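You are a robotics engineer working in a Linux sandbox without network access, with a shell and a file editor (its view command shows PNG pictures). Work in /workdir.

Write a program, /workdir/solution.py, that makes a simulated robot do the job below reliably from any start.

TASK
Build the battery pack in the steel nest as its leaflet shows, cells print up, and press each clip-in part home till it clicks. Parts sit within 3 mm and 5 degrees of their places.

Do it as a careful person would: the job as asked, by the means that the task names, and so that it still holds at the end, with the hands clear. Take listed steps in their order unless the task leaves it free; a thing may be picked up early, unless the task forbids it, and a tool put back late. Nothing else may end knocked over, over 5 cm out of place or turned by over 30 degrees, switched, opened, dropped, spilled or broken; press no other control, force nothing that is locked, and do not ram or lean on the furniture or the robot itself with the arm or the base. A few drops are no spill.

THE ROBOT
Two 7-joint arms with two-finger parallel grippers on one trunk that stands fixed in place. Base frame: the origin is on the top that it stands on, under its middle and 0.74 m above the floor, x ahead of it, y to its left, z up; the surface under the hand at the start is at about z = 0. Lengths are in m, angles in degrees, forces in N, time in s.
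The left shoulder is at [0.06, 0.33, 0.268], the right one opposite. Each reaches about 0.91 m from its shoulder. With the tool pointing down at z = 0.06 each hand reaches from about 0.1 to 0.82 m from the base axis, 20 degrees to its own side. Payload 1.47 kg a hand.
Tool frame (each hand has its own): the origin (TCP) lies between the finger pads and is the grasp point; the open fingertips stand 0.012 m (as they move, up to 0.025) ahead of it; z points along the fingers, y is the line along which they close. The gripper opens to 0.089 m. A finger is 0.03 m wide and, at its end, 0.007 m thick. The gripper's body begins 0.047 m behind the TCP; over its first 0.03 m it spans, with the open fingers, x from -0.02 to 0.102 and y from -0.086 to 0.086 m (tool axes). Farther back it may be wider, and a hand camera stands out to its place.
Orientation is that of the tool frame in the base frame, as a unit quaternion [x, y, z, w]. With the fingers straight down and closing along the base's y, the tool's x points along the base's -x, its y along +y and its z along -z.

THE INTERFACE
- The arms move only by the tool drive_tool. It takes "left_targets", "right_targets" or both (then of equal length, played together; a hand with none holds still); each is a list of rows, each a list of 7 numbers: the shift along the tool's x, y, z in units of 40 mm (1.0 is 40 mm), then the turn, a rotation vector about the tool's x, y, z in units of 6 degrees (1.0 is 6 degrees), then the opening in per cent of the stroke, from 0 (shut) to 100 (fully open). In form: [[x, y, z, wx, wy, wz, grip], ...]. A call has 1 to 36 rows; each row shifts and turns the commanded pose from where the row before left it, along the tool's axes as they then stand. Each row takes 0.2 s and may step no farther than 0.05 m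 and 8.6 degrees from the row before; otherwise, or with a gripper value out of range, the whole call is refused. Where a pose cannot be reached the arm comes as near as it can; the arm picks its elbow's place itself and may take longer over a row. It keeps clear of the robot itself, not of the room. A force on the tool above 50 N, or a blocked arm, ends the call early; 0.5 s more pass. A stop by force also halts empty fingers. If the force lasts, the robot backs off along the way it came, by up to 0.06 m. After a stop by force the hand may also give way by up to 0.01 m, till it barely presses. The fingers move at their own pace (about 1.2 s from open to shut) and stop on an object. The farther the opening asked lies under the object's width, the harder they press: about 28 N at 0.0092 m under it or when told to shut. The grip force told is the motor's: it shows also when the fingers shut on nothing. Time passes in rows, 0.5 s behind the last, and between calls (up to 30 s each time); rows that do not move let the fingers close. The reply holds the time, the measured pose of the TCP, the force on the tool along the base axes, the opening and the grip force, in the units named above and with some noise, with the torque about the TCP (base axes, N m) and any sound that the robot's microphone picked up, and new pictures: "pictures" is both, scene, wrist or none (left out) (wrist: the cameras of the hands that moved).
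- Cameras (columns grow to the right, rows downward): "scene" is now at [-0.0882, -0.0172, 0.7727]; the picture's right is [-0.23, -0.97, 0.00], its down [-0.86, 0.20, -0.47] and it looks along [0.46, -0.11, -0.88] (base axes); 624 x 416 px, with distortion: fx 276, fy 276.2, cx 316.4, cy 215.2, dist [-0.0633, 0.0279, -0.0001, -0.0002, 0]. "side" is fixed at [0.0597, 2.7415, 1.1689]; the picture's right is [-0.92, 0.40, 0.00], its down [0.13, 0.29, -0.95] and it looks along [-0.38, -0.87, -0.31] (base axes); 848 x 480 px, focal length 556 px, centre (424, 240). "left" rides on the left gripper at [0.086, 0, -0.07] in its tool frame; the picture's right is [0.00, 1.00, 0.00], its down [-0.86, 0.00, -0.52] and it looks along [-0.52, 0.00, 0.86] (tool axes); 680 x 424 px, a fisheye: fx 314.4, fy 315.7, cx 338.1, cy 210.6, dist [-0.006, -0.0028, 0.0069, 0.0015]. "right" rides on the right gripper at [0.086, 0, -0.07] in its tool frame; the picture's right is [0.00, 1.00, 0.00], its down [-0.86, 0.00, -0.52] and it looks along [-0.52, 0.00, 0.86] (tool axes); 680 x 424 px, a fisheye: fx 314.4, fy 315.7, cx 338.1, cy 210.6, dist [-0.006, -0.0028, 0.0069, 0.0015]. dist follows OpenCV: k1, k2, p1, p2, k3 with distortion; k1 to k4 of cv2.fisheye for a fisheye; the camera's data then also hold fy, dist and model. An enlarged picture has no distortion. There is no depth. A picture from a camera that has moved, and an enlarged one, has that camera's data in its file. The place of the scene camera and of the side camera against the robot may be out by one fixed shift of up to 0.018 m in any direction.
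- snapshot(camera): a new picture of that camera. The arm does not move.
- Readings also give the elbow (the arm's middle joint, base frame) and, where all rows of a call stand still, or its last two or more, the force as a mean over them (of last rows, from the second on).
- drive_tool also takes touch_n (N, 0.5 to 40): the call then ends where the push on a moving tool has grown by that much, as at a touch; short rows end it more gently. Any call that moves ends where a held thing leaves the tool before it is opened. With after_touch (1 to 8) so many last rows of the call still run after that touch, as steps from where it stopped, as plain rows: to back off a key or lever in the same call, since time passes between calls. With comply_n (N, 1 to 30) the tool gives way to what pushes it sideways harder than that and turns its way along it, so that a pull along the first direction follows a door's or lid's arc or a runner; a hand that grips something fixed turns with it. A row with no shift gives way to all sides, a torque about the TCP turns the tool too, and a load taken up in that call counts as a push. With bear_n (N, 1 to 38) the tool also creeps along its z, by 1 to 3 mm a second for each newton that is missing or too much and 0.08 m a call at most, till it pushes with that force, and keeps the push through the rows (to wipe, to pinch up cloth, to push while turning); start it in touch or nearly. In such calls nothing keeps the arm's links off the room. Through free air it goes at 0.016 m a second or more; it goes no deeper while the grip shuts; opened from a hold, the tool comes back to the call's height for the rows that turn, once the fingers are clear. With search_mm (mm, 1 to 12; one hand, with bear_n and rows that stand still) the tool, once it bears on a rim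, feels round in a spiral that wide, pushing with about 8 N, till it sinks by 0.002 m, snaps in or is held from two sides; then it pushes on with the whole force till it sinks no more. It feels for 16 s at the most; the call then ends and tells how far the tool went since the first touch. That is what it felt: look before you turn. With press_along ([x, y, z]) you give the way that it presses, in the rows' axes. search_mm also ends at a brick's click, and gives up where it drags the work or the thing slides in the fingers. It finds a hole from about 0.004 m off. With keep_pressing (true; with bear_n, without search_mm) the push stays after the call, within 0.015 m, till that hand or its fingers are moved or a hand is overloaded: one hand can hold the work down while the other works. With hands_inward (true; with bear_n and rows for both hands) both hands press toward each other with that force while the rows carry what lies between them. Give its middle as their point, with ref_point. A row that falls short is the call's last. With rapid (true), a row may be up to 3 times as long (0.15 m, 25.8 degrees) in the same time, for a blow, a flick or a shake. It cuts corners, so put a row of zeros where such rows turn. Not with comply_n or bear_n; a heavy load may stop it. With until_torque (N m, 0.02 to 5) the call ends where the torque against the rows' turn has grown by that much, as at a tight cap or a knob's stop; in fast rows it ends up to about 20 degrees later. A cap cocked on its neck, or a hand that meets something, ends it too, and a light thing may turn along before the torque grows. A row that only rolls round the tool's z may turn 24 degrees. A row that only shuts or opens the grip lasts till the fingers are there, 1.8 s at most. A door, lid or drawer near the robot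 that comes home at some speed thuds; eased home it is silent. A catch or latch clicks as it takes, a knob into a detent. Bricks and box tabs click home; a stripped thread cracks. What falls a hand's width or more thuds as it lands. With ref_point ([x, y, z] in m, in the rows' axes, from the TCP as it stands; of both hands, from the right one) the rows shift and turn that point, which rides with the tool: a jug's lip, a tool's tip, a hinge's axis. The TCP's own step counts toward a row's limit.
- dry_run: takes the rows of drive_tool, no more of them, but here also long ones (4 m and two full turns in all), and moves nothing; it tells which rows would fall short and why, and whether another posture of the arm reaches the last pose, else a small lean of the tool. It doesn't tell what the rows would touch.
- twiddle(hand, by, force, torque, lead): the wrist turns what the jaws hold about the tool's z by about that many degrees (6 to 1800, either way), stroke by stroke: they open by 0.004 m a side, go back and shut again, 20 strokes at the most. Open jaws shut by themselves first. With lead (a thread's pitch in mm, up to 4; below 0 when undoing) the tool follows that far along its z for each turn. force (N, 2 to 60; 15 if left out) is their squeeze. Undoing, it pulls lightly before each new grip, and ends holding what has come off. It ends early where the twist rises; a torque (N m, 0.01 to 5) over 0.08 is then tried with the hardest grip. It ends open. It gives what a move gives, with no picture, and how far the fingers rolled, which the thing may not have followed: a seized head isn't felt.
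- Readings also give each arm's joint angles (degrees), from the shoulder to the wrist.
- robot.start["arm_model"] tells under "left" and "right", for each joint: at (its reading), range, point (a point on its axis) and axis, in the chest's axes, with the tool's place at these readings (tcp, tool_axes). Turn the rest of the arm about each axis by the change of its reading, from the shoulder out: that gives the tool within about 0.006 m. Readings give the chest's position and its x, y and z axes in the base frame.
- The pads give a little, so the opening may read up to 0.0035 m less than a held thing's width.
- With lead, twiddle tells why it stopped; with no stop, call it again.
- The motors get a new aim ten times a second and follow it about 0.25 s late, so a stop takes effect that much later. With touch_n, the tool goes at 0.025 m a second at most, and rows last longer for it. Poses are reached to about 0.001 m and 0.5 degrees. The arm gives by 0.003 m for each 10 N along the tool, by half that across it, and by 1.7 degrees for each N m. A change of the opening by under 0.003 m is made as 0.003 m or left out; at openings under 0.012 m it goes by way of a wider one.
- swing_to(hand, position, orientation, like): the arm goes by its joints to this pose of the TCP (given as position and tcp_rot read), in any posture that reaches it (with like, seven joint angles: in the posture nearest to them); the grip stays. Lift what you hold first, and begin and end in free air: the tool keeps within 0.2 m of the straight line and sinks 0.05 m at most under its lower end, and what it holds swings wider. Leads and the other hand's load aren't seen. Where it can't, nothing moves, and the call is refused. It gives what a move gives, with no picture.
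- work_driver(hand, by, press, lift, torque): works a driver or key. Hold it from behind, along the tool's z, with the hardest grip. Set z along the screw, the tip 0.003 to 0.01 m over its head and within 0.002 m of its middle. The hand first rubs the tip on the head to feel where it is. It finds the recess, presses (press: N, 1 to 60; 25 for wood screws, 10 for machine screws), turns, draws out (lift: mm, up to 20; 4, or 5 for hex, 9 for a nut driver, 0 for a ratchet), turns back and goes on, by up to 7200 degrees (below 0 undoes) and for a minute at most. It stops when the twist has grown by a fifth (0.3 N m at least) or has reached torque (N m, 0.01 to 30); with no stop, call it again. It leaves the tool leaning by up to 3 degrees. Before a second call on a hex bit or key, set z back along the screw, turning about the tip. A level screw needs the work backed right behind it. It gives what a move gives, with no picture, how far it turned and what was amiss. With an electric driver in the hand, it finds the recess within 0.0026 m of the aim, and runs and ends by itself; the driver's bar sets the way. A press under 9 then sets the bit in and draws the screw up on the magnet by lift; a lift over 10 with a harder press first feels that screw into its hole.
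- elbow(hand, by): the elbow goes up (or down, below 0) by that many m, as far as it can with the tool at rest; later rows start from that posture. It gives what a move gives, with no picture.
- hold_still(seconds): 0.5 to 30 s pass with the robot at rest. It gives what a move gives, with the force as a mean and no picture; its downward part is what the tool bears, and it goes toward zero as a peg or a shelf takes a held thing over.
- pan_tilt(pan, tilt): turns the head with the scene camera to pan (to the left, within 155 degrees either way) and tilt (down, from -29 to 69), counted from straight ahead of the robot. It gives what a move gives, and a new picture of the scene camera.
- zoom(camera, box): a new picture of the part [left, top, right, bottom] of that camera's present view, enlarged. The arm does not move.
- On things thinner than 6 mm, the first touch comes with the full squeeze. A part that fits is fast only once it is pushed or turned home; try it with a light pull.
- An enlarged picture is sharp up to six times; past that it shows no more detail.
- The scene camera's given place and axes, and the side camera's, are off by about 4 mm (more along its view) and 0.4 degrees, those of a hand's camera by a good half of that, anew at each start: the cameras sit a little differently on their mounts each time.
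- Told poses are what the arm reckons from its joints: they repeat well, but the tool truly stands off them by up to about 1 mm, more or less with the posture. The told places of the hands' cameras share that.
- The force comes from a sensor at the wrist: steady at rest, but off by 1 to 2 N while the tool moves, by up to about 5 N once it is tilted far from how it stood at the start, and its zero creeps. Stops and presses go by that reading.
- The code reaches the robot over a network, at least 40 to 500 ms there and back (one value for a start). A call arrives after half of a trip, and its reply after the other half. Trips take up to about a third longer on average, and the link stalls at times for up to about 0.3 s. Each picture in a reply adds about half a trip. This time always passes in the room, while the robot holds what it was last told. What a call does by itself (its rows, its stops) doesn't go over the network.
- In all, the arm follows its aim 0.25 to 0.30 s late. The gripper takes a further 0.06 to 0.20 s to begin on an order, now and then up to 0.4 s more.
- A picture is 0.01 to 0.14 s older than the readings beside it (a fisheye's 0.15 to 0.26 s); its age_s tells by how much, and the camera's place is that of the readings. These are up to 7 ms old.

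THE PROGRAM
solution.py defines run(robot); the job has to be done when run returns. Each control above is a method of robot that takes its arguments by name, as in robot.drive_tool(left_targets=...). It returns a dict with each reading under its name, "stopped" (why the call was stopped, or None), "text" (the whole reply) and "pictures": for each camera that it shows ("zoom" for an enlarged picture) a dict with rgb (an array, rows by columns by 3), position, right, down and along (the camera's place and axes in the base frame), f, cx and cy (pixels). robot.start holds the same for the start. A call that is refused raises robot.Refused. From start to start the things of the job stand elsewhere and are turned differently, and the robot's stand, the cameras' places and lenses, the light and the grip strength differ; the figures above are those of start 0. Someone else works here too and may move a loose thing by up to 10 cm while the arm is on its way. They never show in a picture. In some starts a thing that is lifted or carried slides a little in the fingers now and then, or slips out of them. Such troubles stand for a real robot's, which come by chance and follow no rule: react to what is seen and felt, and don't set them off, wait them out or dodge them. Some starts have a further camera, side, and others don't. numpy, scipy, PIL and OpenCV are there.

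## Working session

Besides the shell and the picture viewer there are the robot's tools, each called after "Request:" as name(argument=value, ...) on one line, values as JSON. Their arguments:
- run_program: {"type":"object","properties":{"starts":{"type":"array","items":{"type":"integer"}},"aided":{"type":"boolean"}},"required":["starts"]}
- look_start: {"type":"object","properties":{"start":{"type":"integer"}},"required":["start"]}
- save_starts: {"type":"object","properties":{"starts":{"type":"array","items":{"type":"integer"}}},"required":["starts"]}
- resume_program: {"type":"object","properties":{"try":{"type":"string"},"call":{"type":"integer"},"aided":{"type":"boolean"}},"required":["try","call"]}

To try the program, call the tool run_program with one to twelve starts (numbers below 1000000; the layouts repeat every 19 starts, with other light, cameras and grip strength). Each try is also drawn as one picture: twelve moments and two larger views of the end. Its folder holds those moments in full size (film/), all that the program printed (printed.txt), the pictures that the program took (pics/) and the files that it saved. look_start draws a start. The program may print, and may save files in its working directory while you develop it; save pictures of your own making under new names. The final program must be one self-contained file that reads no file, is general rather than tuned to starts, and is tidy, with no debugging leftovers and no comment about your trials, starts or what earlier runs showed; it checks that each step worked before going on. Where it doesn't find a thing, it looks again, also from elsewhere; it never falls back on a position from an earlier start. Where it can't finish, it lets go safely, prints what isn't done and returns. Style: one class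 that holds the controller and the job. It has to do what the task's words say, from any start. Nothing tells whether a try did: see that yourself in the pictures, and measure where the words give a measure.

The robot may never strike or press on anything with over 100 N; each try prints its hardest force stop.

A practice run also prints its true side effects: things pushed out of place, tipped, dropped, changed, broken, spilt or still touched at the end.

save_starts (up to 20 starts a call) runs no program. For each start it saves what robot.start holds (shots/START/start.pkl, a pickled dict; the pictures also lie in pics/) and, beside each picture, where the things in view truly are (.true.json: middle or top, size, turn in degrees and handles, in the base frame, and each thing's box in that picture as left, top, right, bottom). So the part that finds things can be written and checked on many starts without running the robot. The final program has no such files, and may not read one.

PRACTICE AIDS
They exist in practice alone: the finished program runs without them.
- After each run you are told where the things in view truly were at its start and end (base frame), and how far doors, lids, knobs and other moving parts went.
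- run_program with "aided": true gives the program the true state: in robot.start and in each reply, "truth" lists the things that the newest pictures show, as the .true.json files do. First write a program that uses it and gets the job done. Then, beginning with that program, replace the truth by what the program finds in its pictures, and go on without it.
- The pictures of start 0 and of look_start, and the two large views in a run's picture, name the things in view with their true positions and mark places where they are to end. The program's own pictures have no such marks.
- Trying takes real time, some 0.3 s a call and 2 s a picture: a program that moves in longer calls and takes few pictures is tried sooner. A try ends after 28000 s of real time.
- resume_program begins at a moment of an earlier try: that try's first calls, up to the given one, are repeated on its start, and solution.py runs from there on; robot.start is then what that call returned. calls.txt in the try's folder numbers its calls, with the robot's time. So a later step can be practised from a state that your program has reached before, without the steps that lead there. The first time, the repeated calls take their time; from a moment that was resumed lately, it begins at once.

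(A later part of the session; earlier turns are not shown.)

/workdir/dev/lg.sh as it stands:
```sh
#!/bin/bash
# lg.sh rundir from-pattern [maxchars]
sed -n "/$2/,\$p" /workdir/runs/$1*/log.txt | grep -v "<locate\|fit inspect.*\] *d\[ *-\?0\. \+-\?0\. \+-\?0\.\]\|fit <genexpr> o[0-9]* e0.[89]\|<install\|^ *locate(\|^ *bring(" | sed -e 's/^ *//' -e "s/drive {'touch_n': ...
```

Request:
run_program(starts=[88,89,90,91,92,93,94,95,96,97,98,99], aided=true)

```text
start 88: the program ran to its end; ended at 1332 s after 791 calls; force stops 0; side effects: none; picture: runs/035_start88/film.png
truly, at the start (base frame, m): pack chassis middle [0.233, 0.085, 0.023], turned -4.0 degrees; pack cell middle [0.149, -0.25, 0.009], turned 138.0 degrees; spacer pad middle [0.457, -0.054, 0.01], turned -7.0 degrees; pack cell middle [0.299, -0.241, 0.013], turned -90.0 degrees; protection board middle [0.447, -0.24, 0.021], turned -90.0 degrees; tab bridge middle [0.172, -0.368, 0.009], turned -109.0 degrees; terminal block middle [0.304, -0.368, 0.011], turned -90.0 degrees; fuse middle [0.383, -0.352, 0.011], turned -30.0 degrees; pack cover middle [0.413, 0.105, 0.023], turned -13.0 degrees; terminal cap middle [0.496, -0.357, 0.01], turned -134.0 degrees; pack leaflet middle [0.658, -0.152, 0.133], turned -87.0 degrees; new anvil middle [0.365, 0.25, 0.019], turned -90.0 degrees; pack kit board middle [0.335, -0.08, 0.008], turned -90.0 degrees; assembly nest middle [0.27, -0.08, 0.018], turned -90.0 degrees; anvil holder middle [0.365, 0.25, 0.005], turned -90.0 degrees; stop bar middle [0.293, 0.4, 0.096], turned -90.0 degrees
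truly, at the end (base frame, m): pack chassis middle [0.271, -0.08, 0.038], turned -90.0 degrees; pack cell middle [0.271, -0.055, 0.051], turned -90.0 degrees; spacer pad middle [0.271, -0.051, 0.043], turned -90.0 degrees; pack cell middle [0.27, -0.055, 0.036], turned -90.0 degrees; protection board middle [0.271, -0.128, 0.039], turned -90.0 degrees; tab bridge middle [0.271, -0.102, 0.043], turned -90.0 degrees; terminal block middle [0.271, -0.136, 0.052], turned -90.0 degrees; fuse middle [0.271, -0.119, 0.047], turned 89.0 degrees; pack cover middle [0.271, -0.08, 0.046], turned -90.0 degrees; terminal cap middle [0.271, -0.136, 0.068], turned -90.0 degrees; folded work t-shirt middle [0.124, -0.829, 0.029], turned -89.0 degrees; work t-shirt middle [0.134, -0.544, 0.046], its own corners (two of the hem, then the upper outer ends) [[0.092, -0.641, 0.002], [0.11, -0.61, 0.002], [0.173, -0.641, 0.031], [0.16, -0.639, 0.004]], the middle of its top edge [0.156, -0.485, 0.079], 12% lying open; folded work t-shirt middle [0.141, -0.824, 0.009], turned -91.0 degrees; stop bar middle [0.293, 0.4, 0.096], turned -90.0 degrees; upper die shoe middle [0.287, 0.4, 0.073], turned -90.0 degrees; knurled nut middle [0.242, 0.4, 0.055], turned -90.0 degrees
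calls 791 real 1965s home 10

start 89: the program ran to its end; ended at 1553 s after 917 calls; force stops 0; side effects: none; picture: runs/035_start89/film.png
truly, at the start (base frame, m): pack chassis middle [0.253, 0.069, 0.023], turned -166.0 degrees; pack cell middle [0.173, -0.157, 0.011], turned 126.0 degrees; spacer pad middle [0.414, -0.059, 0.01], turned 52.0 degrees; pack cell middle [0.299, -0.241, 0.013], turned -90.0 degrees; protection board middle [0.447, -0.24, 0.021], turned -90.0 degrees; tab bridge middle [0.264, -0.329, 0.013], turned 77.0 degrees; terminal block middle [0.325, -0.356, 0.014], turned -101.0 degrees; fuse middle [0.394, -0.366, 0.008], turned -95.0 degrees; pack cover middle [0.426, 0.143, 0.023], turned 78.0 degrees; terminal cap middle [0.466, -0.349, 0.014], turned -73.0 degrees; pack kit board middle [0.335, -0.08, 0.008], turned -90.0 degrees; assembly nest middle [0.27, -0.08, 0.018], turned -90.0 degrees; pack leaflet middle [0.644, -0.104, 0.133], turned -98.0 degrees; new anvil middle [0.365, 0.25, 0.019], turned -90.0 degrees; anvil holder middle [0.365, 0.25, 0.005], turned -90.0 degrees; work t-shirt middle [0.134, -0.544, 0.046], its own corners (two of the hem, then the upper outer ends) [[0.092, -0.641, 0.002], [0.11, -0.61, 0.002], [0.173, -0.641, 0.031], [0.16, -0.639, 0.004]], the middle of its top edge [0.156, -0.485, 0.079], 12% lying open
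truly, at the end (base frame, m): pack chassis middle [0.271, -0.079, 0.038], turned -90.0 degrees; pack cell middle [0.272, -0.053, 0.051], turned -90.0 degrees; spacer pad middle [0.271, -0.051, 0.043], turned 90.0 degrees; pack cell middle [0.271, -0.054, 0.036], turned -90.0 degrees; protection board middle [0.271, -0.127, 0.039], turned -90.0 degrees; tab bridge middle [0.271, -0.101, 0.043], turned -91.0 degrees; terminal block middle [0.271, -0.135, 0.053], turned -90.0 degrees; fuse middle [0.271, -0.118, 0.047], turned 90.0 degrees; pack cover middle [0.271, -0.079, 0.046], turned -90.0 degrees; terminal cap middle [0.271, -0.135, 0.068], turned -91.0 degrees; folded work t-shirt middle [0.124, -0.829, 0.029], turned -89.0 degrees; work t-shirt middle [0.134, -0.544, 0.046], its own corners (two of the hem, then the upper outer ends) [[0.092, -0.641, 0.002], [0.11, -0.61, 0.002], [0.173, -0.641, 0.031], [0.16, -0.639, 0.004]], the middle of its top edge [0.156, -0.485, 0.079], 12% lying open; folded work t-shirt middle [0.141, -0.824, 0.009], turned -91.0 degrees; stop bar middle [0.293, 0.4, 0.096], turned -90.0 degrees; upper die shoe middle [0.287, 0.4, 0.073], turned -90.0 degrees; knurled nut middle [0.242, 0.4, 0.055], turned -90.0 degrees
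calls 917 real 2285s home 10

start 90: the program ran to its end; ended at 1376 s after 803 calls; force stops 1, the hardest at 50 N; side effects: none; picture: runs/035_start90/film.png
truly, at the start (base frame, m): pack chassis middle [0.263, 0.21, 0.022], turned 52.0 degrees; pack cell middle [0.185, -0.233, 0.013], turned 37.0 degrees; spacer pad middle [0.395, -0.143, 0.01], turned 78.0 degrees; pack cell middle [0.299, -0.241, 0.013], turned -90.0 degrees; protection board middle [0.447, -0.24, 0.021], turned -90.0 degrees; tab bridge middle [0.199, -0.401, 0.005], turned 153.0 degrees; terminal block middle [0.328, -0.332, 0.014], turned -156.0 degrees; fuse middle [0.351, -0.365, 0.007], turned -90.0 degrees; pack cover middle [0.405, 0.009, 0.023], turned 62.0 degrees; terminal cap middle [0.475, -0.342, 0.014], turned 21.0 degrees; pack kit board middle [0.335, -0.08, 0.008], turned -90.0 degrees; assembly nest middle [0.27, -0.08, 0.018], turned -90.0 degrees; new anvil middle [0.365, 0.25, 0.019], turned -90.0 degrees; anvil holder middle [0.365, 0.25, 0.005], turned -90.0 degrees; pack leaflet middle [0.65, -0.11, 0.133], turned -83.0 degrees; work t-shirt middle [0.134, -0.544, 0.046], its own corners (two of the hem, then the upper outer ends) [[0.092, -0.641, 0.002], [0.11, -0.61, 0.002], [0.174, -0.641, 0.031], [0.16, -0.639, 0.004]], the middle of its top edge [0.156, -0.485, 0.079], 12% lying open
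truly, at the end (base frame, m): pack chassis middle [0.271, -0.079, 0.038], turned -90.0 degrees; pack cell middle [0.272, -0.054, 0.051], turned -90.0 degrees; spacer pad middle [0.272, -0.051, 0.043], turned 90.0 degrees; pack cell middle [0.271, -0.054, 0.036], turned -90.0 degrees; protection board middle [0.271, -0.127, 0.039], turned -90.0 degrees; tab bridge middle [0.271, -0.101, 0.043], turned -90.0 degrees; terminal block middle [0.271, -0.135, 0.053], turned 90.0 degrees; fuse middle [0.272, -0.118, 0.047], turned 90.0 degrees; pack cover middle [0.271, -0.079, 0.046], turned -90.0 degrees; terminal cap middle [0.271, -0.135, 0.068], turned 90.0 degrees; folded work t-shirt middle [0.124, -0.829, 0.029], turned -89.0 degrees; work t-shirt middle [0.134, -0.544, 0.046], its own corners (two of the hem, then the upper outer ends) [[0.092, -0.641, 0.002], [0.11, -0.61, 0.002], [0.174, -0.641, 0.031], [0.16, -0.639, 0.004]], the middle of its top edge [0.156, -0.485, 0.079], 12% lying open; folded work t-shirt middle [0.141, -0.824, 0.009], turned -91.0 degrees; stop bar middle [0.293, 0.4, 0.096], turned -90.0 degrees; upper die shoe middle [0.287, 0.4, 0.073], turned -90.0 degrees; knurled nut middle [0.242, 0.4, 0.055], turned -90.0 degrees
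calls 803 real 2095s home 10

start 91: the program ran to its end; ended at 1276 s after 746 calls; force stops 0; side effects: none; picture: runs/035_start91/film.png
truly, at the start (base frame, m): pack chassis middle [0.233, -0.012, 0.023], turned -108.0 degrees; pack cell middle [0.151, -0.473, 0.01], turned -146.0 degrees; spacer pad middle [0.376, -0.352, 0.01], turned -179.0 degrees; pack cell middle [0.299, -0.441, 0.013], turned -90.0 degrees; protection board middle [0.447, -0.44, 0.021], turned -90.0 degrees; tab bridge middle [0.099, -0.583, 0.005], turned -107.0 degrees; terminal block middle [0.426, -0.515, 0.014], turned 163.0 degrees; fuse middle [0.301, -0.511, 0.011], turned -138.0 degrees; pack cover middle [0.428, -0.194, 0.023], turned -115.0 degrees; terminal cap middle [0.301, -0.554, 0.014], turned -85.0 degrees; work t-shirt middle [0.134, -0.744, 0.046], its own corners (two of the hem, then the upper outer ends) [[0.092, -0.841, 0.002], [0.11, -0.81, 0.002], [0.173, -0.841, 0.031], [0.16, -0.839, 0.004]], the middle of its top edge [0.156, -0.685, 0.079], 12% lying open; new anvil middle [0.365, 0.05, 0.019], turned -90.0 degrees; anvil holder middle [0.365, 0.05, 0.005], turned -90.0 degrees; stop bar middle [0.293, 0.2, 0.096], turned -90.0 degrees; upper die shoe middle [0.287, 0.2, 0.073], turned -90.0 degrees; knurled nut middle [0.242, 0.2, 0.055], turned -90.0 degrees
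truly, at the end (base frame, m): pack chassis middle [0.271, -0.279, 0.038], turned -90.0 degrees; pack cell middle [0.271, -0.254, 0.051], turned -90.0 degrees; spacer pad middle [0.271, -0.251, 0.043], turned -90.0 degrees; pack cell middle [0.271, -0.255, 0.036], turned -90.0 degrees; protection board middle [0.271, -0.327, 0.039], turned -90.0 degrees; terminal block middle [0.271, -0.335, 0.053], turned -90.0 degrees; fuse middle [0.271, -0.318, 0.047], turned 89.0 degrees; pack cover middle [0.271, -0.279, 0.046], turned -90.0 degrees; terminal cap middle [0.271, -0.335, 0.068], turned -90.0 degrees; work t-shirt middle [0.134, -0.744, 0.046], its own corners (two of the hem, then the upper outer ends) [[0.092, -0.841, 0.002], [0.11, -0.81, 0.002], [0.173, -0.841, 0.03], [0.16, -0.839, 0.004]], the middle of its top edge [0.156, -0.685, 0.079], 12% lying open; folded work t-shirt middle [0.124, -1.029, 0.029], turned -89.0 degrees; folded work t-shirt middle [0.141, -1.024, 0.009], turned -91.0 degrees
calls 746 real 1880s home 10

start 92: the program ran to its end; ended at 1378 s after 817 calls; force stops 0; side effects: none; picture: runs/035_start92/film.png
truly, at the start (base frame, m): pack chassis middle [0.246, 0.18, 0.023], turned 47.0 degrees; pack cell middle [0.16, -0.122, 0.01], turned -148.0 degrees; spacer pad middle [0.37, -0.208, 0.018], turned 83.0 degrees; pack cell middle [0.299, -0.241, 0.013], turned -90.0 degrees; protection board middle [0.447, -0.24, 0.021], turned -90.0 degrees; tab bridge middle [0.259, -0.33, 0.013], turned -135.0 degrees; terminal block middle [0.367, -0.33, 0.025], turned -90.0 degrees; fuse middle [0.429, -0.306, 0.011], turned 84.0 degrees; pack cover middle [0.456, -0.034, 0.023], turned -114.0 degrees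; terminal cap middle [0.422, -0.355, 0.014], turned -25.0 degrees; pack kit board middle [0.335, -0.08, 0.008], turned -90.0 degrees; new anvil middle [0.365, 0.25, 0.019], turned -90.0 degrees; anvil holder middle [0.365, 0.25, 0.005], turned -90.0 degrees; assembly nest middle [0.27, -0.08, 0.018], turned -90.0 degrees; pack leaflet middle [0.657, -0.148, 0.133], turned -84.0 degrees; die leaflet middle [0.604, 0.4, 0.133], turned -90.0 degrees
truly, at the end (base frame, m): pack chassis middle [0.271, -0.079, 0.038], turned -90.0 degrees; pack cell middle [0.271, -0.053, 0.051], turned -90.0 degrees; spacer pad middle [0.271, -0.05, 0.043], turned 90.0 degrees; pack cell middle [0.272, -0.053, 0.036], turned -90.0 degrees; protection board middle [0.271, -0.127, 0.039], turned -90.0 degrees; tab bridge middle [0.271, -0.101, 0.043], turned -90.0 degrees; terminal block middle [0.271, -0.135, 0.053], turned -90.0 degrees; fuse middle [0.271, -0.118, 0.047], turned -91.0 degrees; pack cover middle [0.271, -0.079, 0.046], turned -90.0 degrees; terminal cap middle [0.271, -0.135, 0.068], turned 90.0 degrees; folded work t-shirt middle [0.124, -0.829, 0.029], turned -89.0 degrees; work t-shirt middle [0.133, -0.54, 0.043], its own corners (two of the hem, then the upper outer ends) [[0.092, -0.641, 0.002], [0.11, -0.61, 0.002], [0.174, -0.639, 0.033], [0.16, -0.639, 0.005]], the middle of its top edge [0.152, -0.469, 0.066], 13% lying open; folded work t-shirt middle [0.141, -0.824, 0.009], turned -91.0 degrees; stop bar middle [0.293, 0.4, 0.096], turned -90.0 degrees; upper die shoe middle [0.287, 0.4, 0.073], turned -90.0 degrees; knurled nut middle [0.242, 0.4, 0.055], turned -90.0 degrees
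calls 817 real 2464s home 10

start 93: the program ran to its end; ended at 1494 s after 784 calls; force stops 0; side effects: none; picture: runs/035_start93/film.png
truly, at the start (base frame, m): pack chassis middle [0.177, -0.005, 0.022], turned 33.0 degrees; pack cell middle [0.108, -0.468, 0.005], turned -131.0 degrees; spacer pad middle [0.433, -0.265, 0.01], turned 46.0 degrees; pack cell middle [0.299, -0.341, 0.013], turned -90.0 degrees; protection board middle [0.447, -0.34, 0.021], turned -90.0 degrees; tab bridge middle [0.062, -0.221, 0.005], turned 30.0 degrees; terminal block middle [0.313, -0.406, 0.014], turned -156.0 degrees; fuse middle [0.399, -0.463, 0.009], turned -90.0 degrees; pack cover middle [0.34, 0.025, 0.023], turned -90.0 degrees; terminal cap middle [0.34, -0.469, 0.011], turned -117.0 degrees; pack leaflet middle [0.626, -0.201, 0.133], turned -93.0 degrees; pack kit board middle [0.335, -0.18, 0.008], turned -90.0 degrees; assembly nest middle [0.27, -0.18, 0.018], turned -90.0 degrees; work t-shirt middle [0.134, -0.644, 0.046], its own corners (two of the hem, then the upper outer ends) [[0.092, -0.741, 0.002], [0.11, -0.71, 0.002], [0.174, -0.741, 0.031], [0.16, -0.739, 0.004]], the middle of its top edge [0.156, -0.585, 0.079], 12% lying open; new anvil middle [0.365, 0.15, 0.019], turned -90.0 degrees; anvil holder middle [0.365, 0.15, 0.005], turned -90.0 degrees
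truly, at the end (base frame, m): pack chassis middle [0.272, -0.179, 0.038], turned -90.0 degrees; pack cell middle [0.272, -0.154, 0.051], turned -90.0 degrees; spacer pad middle [0.272, -0.151, 0.043], turned 90.0 degrees; pack cell middle [0.272, -0.154, 0.036], turned -90.0 degrees; protection board middle [0.272, -0.227, 0.039], turned -90.0 degrees; tab bridge middle [0.272, -0.201, 0.043], turned -90.0 degrees; terminal block middle [0.272, -0.235, 0.053], turned -90.0 degrees; fuse middle [0.272, -0.218, 0.047], turned 90.0 degrees; pack cover middle [0.272, -0.179, 0.046], turned -90.0 degrees; terminal cap middle [0.272, -0.235, 0.068], turned -90.0 degrees; work t-shirt middle [0.134, -0.644, 0.046], its own corners (two of the hem, then the upper outer ends) [[0.092, -0.741, 0.002], [0.11, -0.71, 0.002], [0.174, -0.741, 0.031], [0.16, -0.739, 0.004]], the middle of its top edge [0.156, -0.585, 0.079], 12% lying open; folded work t-shirt middle [0.124, -0.929, 0.029], turned -89.0 degrees; folded work t-shirt middle [0.141, -0.924, 0.009], turned -91.0 degrees
calls 784 real 2141s home 10

start 94: the program ran to its end; ended at 1171 s after 707 calls; force stops 0; side effects: none; picture: runs/035_start94/film.png
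truly, at the start (base frame, m): pack chassis middle [0.293, -0.074, 0.023], turned 9.0 degrees; pack cell middle [0.197, -0.456, 0.013], turned -57.0 degrees; spacer pad middle [0.431, -0.149, 0.01], turned 161.0 degrees; pack cell middle [0.299, -0.441, 0.013], turned -90.0 degrees; protection board middle [0.447, -0.44, 0.021], turned -90.0 degrees; tab bridge middle [0.062, -0.479, 0.005], turned 96.0 degrees; terminal block middle [0.178, -0.304, 0.011], turned -179.0 degrees; fuse middle [0.326, -0.56, 0.011], turned -109.0 degrees; pack cover middle [0.404, -0.31, 0.023], turned 49.0 degrees; terminal cap middle [0.418, -0.556, 0.014], turned -44.0 degrees; work t-shirt middle [0.134, -0.744, 0.046], its own corners (two of the hem, then the upper outer ends) [[0.092, -0.841, 0.002], [0.11, -0.81, 0.002], [0.173, -0.841, 0.031], [0.16, -0.839, 0.004]], the middle of its top edge [0.156, -0.685, 0.079], 12% lying open; new anvil middle [0.365, 0.05, 0.019], turned -90.0 degrees; pack leaflet middle [0.61, -0.283, 0.133], turned -91.0 degrees; anvil holder middle [0.365, 0.05, 0.005], turned -90.0 degrees; pack kit board middle [0.335, -0.28, 0.008], turned -90.0 degrees; die leaflet middle [0.604, 0.2, 0.133], turned -90.0 degrees
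truly, at the end (base frame, m): pack chassis middle [0.273, -0.279, 0.038], turned -92.0 degrees; pack cell middle [0.197, -0.456, 0.013], turned -57.0 degrees; spacer pad middle [0.273, -0.251, 0.044], turned 88.0 degrees; pack cell middle [0.273, -0.254, 0.036], turned -92.0 degrees; protection board middle [0.271, -0.327, 0.039], turned -92.0 degrees; tab bridge middle [0.062, -0.479, 0.005], turned 96.0 degrees; terminal block middle [0.178, -0.304, 0.011], turned -180.0 degrees; fuse middle [0.326, -0.56, 0.011], turned -109.0 degrees; pack cover middle [0.404, -0.31, 0.023], turned 49.0 degrees; terminal cap middle [0.418, -0.556, 0.014], turned -44.0 degrees; work t-shirt middle [0.134, -0.744, 0.046], its own corners (two of the hem, then the upper outer ends) [[0.092, -0.841, 0.002], [0.11, -0.81, 0.002], [0.173, -0.841, 0.031], [0.16, -0.839, 0.004]], the middle of its top edge [0.156, -0.685, 0.079], 12% lying open; folded work t-shirt middle [0.124, -1.029, 0.029], turned -89.0 degrees; folded work t-shirt middle [0.141, -1.024, 0.009], turned -91.0 degrees
Not done ['spacer pad', 'cell', 'tab bridge', 'terminal block', 'fuse', 'cover', 'terminal cap']
calls 707 real 1728s home 3

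start 95: the program ran to its end; ended at 1130 s after 684 calls; force stops 0; side effects: none; picture: runs/035_start95/film.png
truly, at the start (base frame, m): pack chassis middle [0.26, 0.115, 0.023], turned -90.0 degrees; pack cell middle [0.242, -0.384, 0.009], turned -169.0 degrees; spacer pad middle [0.379, -0.159, 0.01], turned -165.0 degrees; pack cell middle [0.299, -0.241, 0.013], turned -90.0 degrees; protection board middle [0.447, -0.24, 0.021], turned -90.0 degrees; tab bridge middle [0.127, -0.209, 0.005], turned 111.0 degrees; terminal block middle [0.324, -0.327, 0.014], turned 154.0 degrees; fuse middle [0.411, -0.355, 0.011], turned -96.0 degrees; pack cover middle [0.437, 0.092, 0.023], turned 149.0 degrees; terminal cap middle [0.447, -0.315, 0.014], turned 17.0 degrees; new anvil middle [0.365, 0.25, 0.019], turned -90.0 degrees; anvil holder middle [0.365, 0.25, 0.005], turned -90.0 degrees; pack kit board middle [0.335, -0.08, 0.008], turned -90.0 degrees; pack leaflet middle [0.643, -0.128, 0.133], turned -86.0 degrees; assembly nest middle [0.27, -0.08, 0.018], turned -90.0 degrees; stop bar middle [0.293, 0.4, 0.096], turned -90.0 degrees
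truly, at the end (base frame, m): pack chassis middle [0.27, -0.08, 0.038], turned -90.0 degrees; pack cell middle [0.27, -0.055, 0.036], turned -89.0 degrees; spacer pad middle [0.27, -0.052, 0.043], turned -90.0 degrees; pack cell middle [0.27, -0.055, 0.051], turned -90.0 degrees; protection board middle [0.271, -0.128, 0.039], turned -90.0 degrees; tab bridge middle [0.27, -0.102, 0.043], turned -90.0 degrees; terminal block middle [0.271, -0.136, 0.053], turned -90.0 degrees; fuse middle [0.271, -0.119, 0.047], turned 90.0 degrees; pack cover middle [0.27, -0.08, 0.046], turned -90.0 degrees; terminal cap middle [0.271, -0.136, 0.068], turned 90.0 degrees; folded work t-shirt middle [0.124, -0.829, 0.029], turned -89.0 degrees; work t-shirt middle [0.136, -0.542, 0.043], its own corners (two of the hem, then the upper outer ends) [[0.092, -0.641, 0.002], [0.11, -0.61, 0.002], [0.177, -0.64, 0.033], [0.16, -0.639, 0.003]], the middle of its top edge [0.157, -0.472, 0.064], 13% lying open; folded work t-shirt middle [0.141, -0.824, 0.009], turned -91.0 degrees; stop bar middle [0.293, 0.4, 0.096], turned -90.0 degrees; upper die shoe middle [0.287, 0.4, 0.073], turned -90.0 degrees; knurled nut middle [0.242, 0.4, 0.055], turned -90.0 degrees
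calls 684 real 2253s home 10

start 96: the program ran to its end; ended at 1723 s after 875 calls; force stops 0; side effects: none; picture: runs/035_start96/film.png
truly, at the start (base frame, m): pack chassis middle [0.217, 0.191, 0.023], turned -117.0 degrees; pack cell middle [0.143, -0.141, 0.005], turned -84.0 degrees; spacer pad middle [0.384, -0.214, 0.018], turned -84.0 degrees; pack cell middle [0.299, -0.241, 0.013], turned -90.0 degrees; protection board middle [0.447, -0.24, 0.021], turned -90.0 degrees; tab bridge middle [0.245, -0.277, 0.013], turned -71.0 degrees; terminal block middle [0.388, -0.368, 0.012], turned -90.0 degrees; fuse middle [0.346, -0.305, 0.011], turned 43.0 degrees; pack cover middle [0.451, 0.055, 0.023], turned 80.0 degrees; terminal cap middle [0.5, -0.35, 0.01], turned 121.0 degrees; pack leaflet middle [0.648, -0.05, 0.133], turned -88.0 degrees; pack kit board middle [0.335, -0.08, 0.008], turned -90.0 degrees; assembly nest middle [0.27, -0.08, 0.018], turned -90.0 degrees; new anvil middle [0.365, 0.25, 0.019], turned -90.0 degrees; anvil holder middle [0.365, 0.25, 0.005], turned -90.0 degrees
truly, at the end (base frame, m): pack chassis middle [0.271, -0.079, 0.038], turned -90.0 degrees; pack cell middle [0.272, -0.053, 0.036], turned -90.0 degrees; spacer pad middle [0.272, -0.05, 0.043], turned -90.0 degrees; pack cell middle [0.271, -0.054, 0.051], turned -90.0 degrees; protection board middle [0.271, -0.127, 0.039], turned -90.0 degrees; tab bridge middle [0.271, -0.101, 0.043], turned -90.0 degrees; terminal block middle [0.271, -0.135, 0.053], turned 91.0 degrees; fuse middle [0.271, -0.118, 0.047], turned 90.0 degrees; pack cover middle [0.271, -0.079, 0.046], turned -90.0 degrees; terminal cap middle [0.271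, -0.135, 0.068], turned 90.0 degrees; folded work t-shirt middle [0.124, -0.829, 0.029], turned -89.0 degrees; work t-shirt middle [0.134, -0.544, 0.046], its own corners (two of the hem, then the upper outer ends) [[0.092, -0.641, 0.002], [0.11, -0.61, 0.002], [0.174, -0.641, 0.031], [0.16, -0.639, 0.004]], the middle of its top edge [0.156, -0.485, 0.079], 12% lying open; folded work t-shirt middle [0.141, -0.824, 0.009], turned -91.0 degrees; stop bar middle [0.293, 0.4, 0.096], turned -90.0 degrees; upper die shoe middle [0.287, 0.4, 0.073], turned -90.0 degrees; knurled nut middle [0.242, 0.4, 0.055], turned -90.0 degrees
calls 875 real 2360s home 10

start 97: the program ran to its end; ended at 1499 s after 838 calls; force stops 0; side effects: none; picture: runs/035_start97/film.png
truly, at the start (base frame, m): pack chassis middle [0.239, 0.192, 0.023], turned 119.0 degrees; pack cell middle [0.111, -0.16, 0.005], turned 85.0 degrees; spacer pad middle [0.452, -0.081, 0.01], turned 10.0 degrees; pack cell middle [0.299, -0.241, 0.013], turned -90.0 degrees; protection board middle [0.447, -0.24, 0.021], turned -90.0 degrees; tab bridge middle [0.246, -0.348, 0.013], turned -129.0 degrees; terminal block middle [0.48, -0.329, 0.014], turned -4.0 degrees; fuse middle [0.203, -0.11, 0.011], turned 167.0 degrees; pack cover middle [0.451, 0.104, 0.023], turned -91.0 degrees; terminal cap middle [0.44, -0.33, 0.014], turned -90.0 degrees; pack kit board middle [0.335, -0.08, 0.008], turned -90.0 degrees; new anvil middle [0.365, 0.25, 0.019], turned -90.0 degrees; anvil holder middle [0.365, 0.25, 0.005], turned -90.0 degrees; assembly nest middle [0.27, -0.08, 0.018], turned -90.0 degrees; pack leaflet middle [0.646, -0.163, 0.133], turned -93.0 degrees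; die leaflet middle [0.604, 0.4, 0.133], turned -90.0 degrees
truly, at the end (base frame, m): pack chassis middle [0.271, -0.079, 0.038], turned -90.0 degrees; pack cell middle [0.271, -0.054, 0.051], turned -90.0 degrees; spacer pad middle [0.271, -0.051, 0.043], turned -90.0 degrees; pack cell middle [0.271, -0.054, 0.036], turned -90.0 degrees; protection board middle [0.271, -0.127, 0.039], turned -90.0 degrees; terminal block middle [0.271, -0.135, 0.053], turned -90.0 degrees; fuse middle [0.271, -0.118, 0.047], turned 90.0 degrees; pack cover middle [0.271, -0.079, 0.046], turned -90.0 degrees; terminal cap middle [0.271, -0.135, 0.068], turned -90.0 degrees; folded work t-shirt middle [0.124, -0.829, 0.029], turned -89.0 degrees; work t-shirt middle [0.134, -0.544, 0.046], its own corners (two of the hem, then the upper outer ends) [[0.092, -0.641, 0.002], [0.11, -0.61, 0.002], [0.173, -0.641, 0.031], [0.16, -0.639, 0.004]], the middle of its top edge [0.156, -0.485, 0.079], 12% lying open; folded work t-shirt middle [0.141, -0.824, 0.009], turned -91.0 degrees; stop bar middle [0.293, 0.4, 0.096], turned -90.0 degrees; upper die shoe middle [0.287, 0.4, 0.073], turned -90.0 degrees; burnt anvil middle [0.385, 0.52, 0.014], turned -90.0 degrees; keeper plate middle [0.26, 0.4, 0.044], turned -90.0 degrees
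calls 838 real 2205s home 10

start 98: the program ran to its end; ended at 1387 s after 827 calls; force stops 0; side effects: none; picture: runs/035_start98/film.png
truly, at the start (base frame, m): pack chassis middle [0.191, 0.074, 0.023], turned 165.0 degrees; pack cell middle [0.112, -0.194, 0.005], turned -110.0 degrees; spacer pad middle [0.353, -0.285, 0.015], turned 58.0 degrees; pack cell middle [0.299, -0.291, 0.013], turned -90.0 degrees; protection board middle [0.447, -0.29, 0.021], turned -90.0 degrees; tab bridge middle [0.232, -0.301, 0.013], turned -174.0 degrees; terminal block middle [0.453, -0.36, 0.014], turned -162.0 degrees; fuse middle [0.191, -0.162, 0.011], turned -159.0 degrees; pack cover middle [0.442, -0.153, 0.023], turned 148.0 degrees; terminal cap middle [0.409, -0.396, 0.014], turned -174.0 degrees; pack leaflet middle [0.659, -0.136, 0.133], turned -92.0 degrees; pack kit board middle [0.335, -0.13, 0.008], turned -90.0 degrees; new anvil middle [0.365, 0.2, 0.019], turned -90.0 degrees; anvil holder middle [0.365, 0.2, 0.005], turned -90.0 degrees; assembly nest middle [0.27, -0.13, 0.018], turned -90.0 degrees; die leaflet middle [0.604, 0.35, 0.133], turned -90.0 degrees
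truly, at the end (base frame, m): pack chassis middle [0.271, -0.129, 0.038], turned -90.0 degrees; pack cell middle [0.271, -0.104, 0.051], turned -89.0 degrees; spacer pad middle [0.271, -0.102, 0.043], turned 90.0 degrees; pack cell middle [0.271, -0.104, 0.036], turned -90.0 degrees; protection board middle [0.271, -0.177, 0.039], turned -90.0 degrees; tab bridge middle [0.271, -0.151, 0.043], turned -90.0 degrees; terminal block middle [0.271, -0.185, 0.053], turned -90.0 degrees; pack cover middle [0.271, -0.129, 0.046], turned -90.0 degrees; terminal cap middle [0.271, -0.185, 0.068], turned -90.0 degrees; work t-shirt middle [0.134, -0.594, 0.046], its own corners (two of the hem, then the upper outer ends) [[0.092, -0.691, 0.002], [0.11, -0.66, 0.002], [0.173, -0.691, 0.031], [0.16, -0.689, 0.004]], the middle of its top edge [0.156, -0.535, 0.079], 12% lying open; folded work t-shirt middle [0.124, -0.879, 0.029], turned -89.0 degrees; folded work t-shirt middle [0.141, -0.874, 0.009], turned -91.0 degrees
calls 827 real 2052s home 10

start 99: the program ran to its end; ended at 1332 s after 773 calls; force stops 0; side effects: none; picture: runs/035_start99/film.png
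truly, at the start (base frame, m): pack chassis middle [0.176, 0.112, 0.022], turned -46.0 degrees; pack cell middle [0.159, -0.115, 0.01], turned 160.0 degrees; spacer pad middle [0.448, -0.074, 0.01], turned -79.0 degrees; pack cell middle [0.299, -0.241, 0.013], turned -90.0 degrees; protection board middle [0.447, -0.24, 0.021], turned -90.0 degrees; tab bridge middle [0.224, -0.244, 0.013], turned -141.0 degrees; terminal block middle [0.367, -0.33, 0.025], turned -90.0 degrees; fuse middle [0.496, -0.322, 0.003], turned 86.0 degrees; pack cover middle [0.382, 0.068, 0.023], turned 165.0 degrees; terminal cap middle [0.419, -0.337, 0.014], turned 25.0 degrees; work t-shirt middle [0.134, -0.544, 0.046], its own corners (two of the hem, then the upper outer ends) [[0.092, -0.641, 0.002], [0.11, -0.61, 0.002], [0.173, -0.641, 0.031], [0.16, -0.639, 0.004]], the middle of its top edge [0.156, -0.485, 0.079], 12% lying open; folded work t-shirt middle [0.124, -0.829, 0.029], turned -89.0 degrees; folded work t-shirt middle [0.141, -0.824, 0.009], turned -91.0 degrees; pack kit board middle [0.335, -0.08, 0.008], turned -90.0 degrees; assembly nest middle [0.27, -0.08, 0.018], turned -90.0 degrees; new anvil middle [0.365, 0.25, 0.019], turned -90.0 degrees
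truly, at the end (base frame, m): pack chassis middle [0.271, -0.079, 0.038], turned -90.0 degrees; pack cell middle [0.271, -0.054, 0.051], turned -90.0 degrees; spacer pad middle [0.271, -0.051, 0.043], turned -90.0 degrees; pack cell middle [0.271, -0.054, 0.036], turned -90.0 degrees; protection board middle [0.271, -0.127, 0.039], turned -90.0 degrees; tab bridge middle [0.271, -0.101, 0.043], turned -90.0 degrees; terminal block middle [0.271, -0.135, 0.053], turned -90.0 degrees; fuse middle [0.271, -0.118, 0.048], turned 90.0 degrees; pack cover middle [0.271, -0.079, 0.046], turned -90.0 degrees; terminal cap middle [0.271, -0.135, 0.068], turned 90.0 degrees; folded work t-shirt middle [0.124, -0.829, 0.029], turned -89.0 degrees; work t-shirt middle [0.131, -0.541, 0.044], its own corners (two of the hem, then the upper outer ends) [[0.092, -0.641, 0.002], [0.11, -0.61, 0.002], [0.173, -0.639, 0.032], [0.159, -0.639, 0.005]], the middle of its top edge [0.152, -0.475, 0.074], 13% lying open; folded work t-shirt middle [0.141, -0.824, 0.009], turned -91.0 degrees; stop bar middle [0.293, 0.4, 0.096], turned -90.0 degrees; upper die shoe middle [0.287, 0.4, 0.073], turned -90.0 degrees; knurled nut middle [0.242, 0.4, 0.055], turned -90.0 degrees
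calls 773 real 2100s home 10
```

```bash
cd /workdir/dev; ./lg.sh 035_start94 "find_kit" 9000 | grep -v "drive {}" | cut -c1-190
```

```text
find_kit() @0 t0
park(left) -> True
fit calibrate o001 e0.75 c0.07 ev0.54 st2 [68.9 -730.5 321.1]r[-0. -180. 0.2] d[-0. 0. -0.]
fit find_kit o002 e0.88 c0.52 ev1.09 st0 [270.8 -279.9 7.1]r[0. 0. -89.9] d[-0.2 -1.9 -0.9]
fit find_kit o003 e0.89 c1.00 ev1.56 st1 [-0.1 -0.5 -1.]r[0. -0. -0.1] d[-0.5 0.1 -1.]
<find_kit -> True
survey([chassis,protection board,cell,spacer pad,cell,tab bridge,terminal block,fuse,cover,terminal cap]) @21 t55
spot(protection board) -> True [158.9 178.3 7.4]r[0.9 1.7 -0.1]
spot(cell) -> True [156.9 29. 1.2]r[0.6 0.9 0.3]
spot(spacer pad) -> True [-131.2 160.9 5.3]r[146.3 104.1 0.8]
spot(cell) -> True [173.1 -75.7 7.3]r[3.9 16.6 34.6]
spot(fuse) -> True [287. 52.3 6.2]r[-117.7 35.3 107.]
spot(cover) -> True [29.8 135.4 0.4]r[0.5 -1.8 138.7]
spot(terminal cap) -> True [275.4 149. 2.]r[2.6 2. -133.9]
spot(chassis) -> True [-208.3 31.7 4.7]r[15.1 -12.1 97.8]
spot(terminal block) -> False [40.4 -91. 4.5]r[-109.4 -33.5 108.3]
spot(tab bridge) -> True [211.5 -207.3 1.6]r[-7.3 -78.9 16.8]
<survey -> [terminal block]
identify o004 e0.76 c0.99 ev0.82 st1 [40.9 -91.3 3.9]r[26.5 -87. -25.4] mk-0.0
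identify o005 e0.79 c0.97 ev0.98 st0 [40.9 -91.4 4.1]r[-108.6 -33. 108.9] mk-0.7
identify o006 e0.81 c0.95 ev1.02 st1 [41. -91.3 4.1]r[26.5 -87. -25.3] mk-0.6
identify o007 e0.84 c0.93 ev1.30 st1 [40.9 -91.4 4.]r[26.6 -86.9 -25.3] mk-0.7
install(chassis) @65 t349
identify o008 e0.85 c0.89 ev1.86 st2 [-206.4 22.7 0.1]r[0. -0.1 98.8] mk-0.0
best_plan(chassis) -> right SEAT cost1.3 w53.9 lean0/0 tip[0. 0. 1.8]
pick(chassis) @73 t369
fit pick o009 e0.82 c0.99 ev1.66 st1 [-206.5 22. 0.6]r[-0.1 0.1 98.8] d[-0.7 0.1 0.6]
#81 t2.5 p[292. -73.6 30.6] F[0.2 0. 0.3] gap60.8 g0 
fit <genexpr> o010 e0.79 c0.99 ev1.37 st1 [-205.9 22.2 44.3]r[0.2 -0. 98.8] d[0.8 0.1 -0.1]
<measure_load -> True [0.7 0. 23.]r[179.9 0.2 -0.3]
fit sight o011 e0.80 c0.86 ev0.47 st0 [-0.2 0.6 15.]r[0. -0. -0.2] d[0.6 0.2 0.]
<measure_load -> True [0.8 0. 22.9]r[179.9 0.2 -0.3]
#95 t4 p[270.6 -279. 47.9] F[-0.3 0. -0.5] gap53.9 g16 TOUCH 
feel(right) -> 3.49
#98 t4 p[271.3 -279.7 48.9] F[-0.3 0.1 -0.3] gap53.9 g16 TOUCH 
feel(right) -> 4.49
#101 t4 p[271. -278.2 48.9] F[0. 0.1 -0.6] gap53.9 g16 TOUCH 
feel(right) -> 4.49
#104 t4 p[271.6 -278.8 49.6] F[-0.2 0.1 -0.7] gap53.9 g17 TOUCH 
feel(right) -> 5.18
#107 t4 p[270.7 -278.3 45.7] F[0.1 -0.3 0.2] gap53.9 g16 TOUCH 
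feel(right) -> 1.31
inspect(chassis) @109 t451
fit inspect o013 e0.80 c0.86 ev1.60 st1 [-0.5 -0.2 15.6]r[-0. 0.1 0.1]
<inspect -> None [-0.5 -0.2 0.6]r[-0. 0.1 0.1] off0.5,0.7
install(protection board) @118 t465
identify o014 e0.91 c0.82 ev2.38 st5 [159.8 177. 8.3]r[0.1 -0.1 0.] mk-0.0
best_plan(protection board) -> right SEAT cost2.7 w40.8 lean0/0 tip[-2. 0. -2.1]
pick(protection board) @126 t488
fit pick o015 e0.93 c0.86 ev2.43 st5 [159.4 177.2 8.6]r[0. -0.3 -0.] d[0.2 0.3 2.]
#134 t2.5 p[447.6 -437. 36.8] F[0. -0.1 0.] gap48.0 g0 
<measure_load -> True [2. -0. 20.1]r[-179.9 0.1 -0.4]
fit sight o017 e0.83 c0.98 ev0.97 st0 [-1. 0.1 15.7]r[0. 0. 0.] d[0.1 1. 0.7]
<measure_load -> True [2. -0.1 20.1]r[-179.8 0.1 -0.5]
#148 t4 p[270.8 -324.9 55.4] F[-0.2 -0.2 0.6] gap40.9 g17 TOUCH 
feel(right) -> 1.93
inspect(protection board) @150 t547
fit inspect o019 e0.84 c0.77 ev2.12 st1 [47.6 0.2 27.8]r[0.1 -0.1 -0.3]
<inspect -> None [-0.4 0.2 1.6]r[0.1 -0.1 -0.3] off0.6,1.7
press(protection board) @159 t561
#163 t3.0 p[270.3 -318.8 70.1] F[-0.3 -0.1 0.8] gap0.0 g22 TOUCH 
feel(right) -> 4.59
inspect(protection board) @170 t604
fit inspect o020 e0.83 c0.76 ev2.09 st0 [48.5 -0.1 26.6]r[0.1 -0.1 -0.1]
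<inspect -> None [0.5 -0.1 0.4]r[0.1 -0.1 -0.1] off0.5,0.4
install(cell) @179 t618
identify o021 e0.93 c0.87 ev0.95 st2 [158. 29.3 0.2]r[-0.4 -0.1 0.] mk1.0
best_plan(cell) -> right SEAT cost1.1 w35.9 lean0/0 tip[3.1 0. 4.]
pick(cell) @187 t640
fit pick o022 e0.91 c0.87 ev0.83 st1 [157.6 29.4 0.7]r[-0. -0.1 -0.1] d[0.1 0.3 0.7]
#195 t2.5 p[299.7 -440.5 34.7] F[-0.1 -0.1 0.] gap43.1 g0 
<measure_load -> True [-3. 0. 26.9]r[179.9 -0. 0.2]
fit sight o024 e0.81 c0.91 ev1.75 st0 [0.1 0.4 15.8]r[0. 0. -0.1] d[0.4 -0.1 0.8]
<measure_load -> True [-2.8 -0. 26.8]r[179.9 -0.1 0.]
#209 t4 p[271. -254.5 58.] F[-0.6 0. 0.1] gap36.0 g16 TOUCH 
feel(right) -> 1.12
inspect(cell) @211 t690
fit inspect o026 e0.90 c0.68 ev0.67 st0 [-28. 0.1 23.6]r[-0.7 -0.2 -0.4]
<inspect -> None [-0. 0.1 0.8]r[-0.7 -0.2 -0.4] off0.5,1.2
install(spacer pad) @220 t703
identify o027 e0.91 c0.97 ev0.65 st1 [-131.4 160.7 0.2]r[0.2 0.3 71.] mk-0.0
best_plan(spacer pad) -> right SEAT cost1.8 w36.0 lean0/0 tip[0. 0. 0.5]
pick(spacer pad) @228 t718
fit pick o028 e0.90 c0.98 ev0.54 st1 [-131.8 160.8 0.4]r[-0.2 0.3 70.8] d[0.1 0.5 0.4]
#236 t2.5 p[430.9 -147.7 32.3] F[-0.1 -0.3 0.1] gap43.7 g0 TOUCH 
feel(right) -> 3.30
<measure_load -> True [-0.6 -0. 26.2]r[180. 0. -0.6]
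fit sight o030 e0.79 c0.87 ev1.85 st1 [-0.1 0.6 15.9]r[-0. 0.1 -0.3] d[0.6 0.1 0.9]
fit <genexpr> o031 e0.31 c0.67 ev0.01 st1 [-28. 0.4 54.9]r[0.2 2.3 -0.2] d[0.4 0.2 0.1]
<measure_load -> False [6.8 -0.1 28.6]r[179.9 0.1 -4.7]
<bring -> False
put_away() @252 t768
<bring -> False
spot(spacer pad) -> True [-27.4 4.7 40.5]r[-0. -25.7 177.9]
identify o032 e0.93 c0.97 ev0.63 st0 [-27.6 3.7 44.]r[0.2 177.2 31.1] mk-0.0
#268 dry: 'row 1: joint 4 at its end (1 is at the shoulder); short by 0.01 m and '
best_plan(spacer pad) -> right SEAT cost5.5 w36.0 lean20/0 tip[-0. 0. 2.5]
pick(spacer pad) @269 t794
#270 dry: 'row 19: joint 4 at its end (1 is at the shoulder); short by 0.037 m an'
#271 dry: 'row 1: joint 4 at its end (1 is at the shoulder); short by 0.007 m and'
#274 dry: 'row 20: joint 4 at its end (1 is at the shoulder); short by 0.04 m and'
fit pick o033 e0.95 c0.99 ev0.56 st0 [-28.1 5.4 40.]r[0.2 -31. 177.2] d[0.3 0.5 0.1]
#283 t2.5 p[266.9 -251.8 72.2] F[1.3 0.1 0.9] gap43.1 g0 TOUCH 
feel(right) -> 4.81
<pick -> False
identify o034 e0.93 c0.98 ev0.63 st6 [-27.2 3.5 40.2]r[-0.1 -29.6 177.3] mk-0.0
best_plan(spacer pad) -> right SEAT cost6.3 w36.0 lean31/25 tip[-6.5 0. 7.1]
pick(spacer pad) @296 t841
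fit pick o035 e0.92 c0.97 ev0.39 st0 [-26.9 3.5 40.2]r[-0.5 -29.5 177.3] d[-0.1 -0.3 -0.]
#304 t2.5 p[265.6 -250.4 70.1] F[0.5 0.2 1.6] gap43.1 g1 
<pick -> False
identify o036 e0.72 c0.95 ev0.39 st2 [-26.1 6. 37.6]r[-4.4 -6.1 178.9] mk-0.0
best_plan(spacer pad) -> right SEAT cost2.4 w36.0 lean5/0 tip[0. 0. 0.5]
pick(spacer pad) @317 t883
fit pick o037 e0.63 c0.93 ev0.24 st0 [-25.8 5.2 37.3]r[-4.4 -5.7 179.1] d[-0.8 -0.3 -0.4]
#325 t2.5 p[273.3 -253. 67.5] F[0. -0.4 -0.1] gap43.1 g0 
<pick -> False
identify o038 e0.76 c0.92 ev0.44 st1 [-28.3 4.5 43.9]r[-179.2 4.5 10.6] mk-0.0
best_plan(spacer pad) -> right SEAT cost2.8 w36.0 lean7/0 tip[0. 0. 0.5]
pick(spacer pad) @338 t924
fit pick o039 e0.57 c0.86 ev0.20 st1 [-27. 4.2 40.2]r[0.7 6.7 -2.6] d[-0.4 -1.8 0.3]
#346 t2.5 p[274.3 -256. 71.2] F[-0.3 0.1 0.1] gap42.8 g0 
fit <genexpr> o040 e0.52 c0.82 ev0.16 st2 [-26.5 4.3 70.4]r[0.7 5.5 -2.3] d[0.5 0.2 0.4]
<measure_load -> True [1.5 -0.2 25.8]r[179.3 -1.7 -13.3]
fit sight o041 e0.80 c0.88 ev1.93 st2 [-0. 3. 16.]r[-0. 0.1 -1.6] d[3. 0. 1.]
fit <genexpr> o042 e0.79 c0.96 ev0.34 st1 [-27.7 -0.4 54.5]r[-0.2 0.1 -0.] d[-0.2 0.4 -0.4]
<measure_load -> True [1.1 -0.1 26.4]r[179.1 -2.1 -13.1]
#360 t4 p[273.6 -254.6 76.8] F[-0.2 0.3 -0.2] gap28.8 g0 stopped in row 10 (right hand): the held thing left the tool; the commanded pose is now the measured one 
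feel(right) -> 10.23
<insert -> False
```

```bash
cd /workdir/dev; grep -n -B12 -A12 "above 50\|force on the tool\|exceed" /workdir/runs/035_start90/log.txt | sed -e 's/  */ /g' | cut -c1-230 | head -60
```

```text
265- <inspect -> None [1.1 0.4 0.4]r[-0.1 -0.8 -0.1] off1.1,0.5
266-<install -> True
267-install(fuse) @535 t1432
268- locate(fuse) @535 t1432
269- identify o065 e0.80 c0.99 ev0.63 st3 [290.6 73.3 -2.1]r[-68.4 64.3 122.4] mk-0.0
270- <locate -> True [290.6 73.3 -3.7]r[-68.4 64.3 122.4]
271- best_plan(fuse) -> right rough cost14.4 w22.0 lean0/0 tip[-3. -0.2 7.2]
272- pick(fuse) @543 t1453
273- #544 drive {} p[ 349.4 -373.5 97.6] F[-0.1 -0.2 -0.2] gap29.1 g0 
274- fit pick o066 e0.78 c1.00 ev0.57 st1 [291.4 72.9 -3. ]r[-68.5 65. 122.1] d[-0.3 -0.7 0.7]
275- #551 drive {'touch_n': 2.5} p[ 349.4 -369.5 32.9] F[0. 0.1 0. ] gap28.8 g0 TOUCH 
276- feel(right) -> 3.21
277: #553 drive {} p[ 349.6 -369. 33.9] F[ 0.1 -0.1 -0.3] gap14.7 g0 stopped in row 1 (right hand): the force on the tool passed its limit at 50 N (the readings are from after the stop); the commanded pose is now the measured one 
278- #554 drive {} p[ 349.5 -369.2 35.6] F[-2.3 -1.9 4.8] gap8.3 g18 
279- <pick -> False
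280- locate(fuse) @556 t1482
281- identify o067 e0.83 c1.00 ev0.69 st1 [298.5 75.3 -4.6]r[-35.1 -60.1 -30.8] mk-0.0
282- <locate -> True [298.5 75.3 -6.2]r[-35.1 -60.1 -30.8]
283- best_plan(fuse) -> right holder cost8.5 w19.0 lean40/30 tip[11.8 0. 9.6]
284- pick(fuse) @565 t1500
285- #566 drive {} p[ 349.2 -374.9 97.2] F[-0.2 -0.1 0. ] gap26.2 g0 
286- fit pick o068 e0.89 c0.98 ev0.79 st2 [298.3 75.8 -4.7]r[-34.8 -60.7 -31. ] d[0.5 0.2 1.5]
287- #573 drive {'touch_n': 2.5} p[ 363.6 -367.7 33.5] F[0.5 0.3 0.4] gap26.2 g0 TOUCH 
288- feel(right) -> 2.14
289- #575 drive {} p[ 364.2 -367.8 34.4] F[-0.5 0.9 1.4] gap19.2 g26 
```

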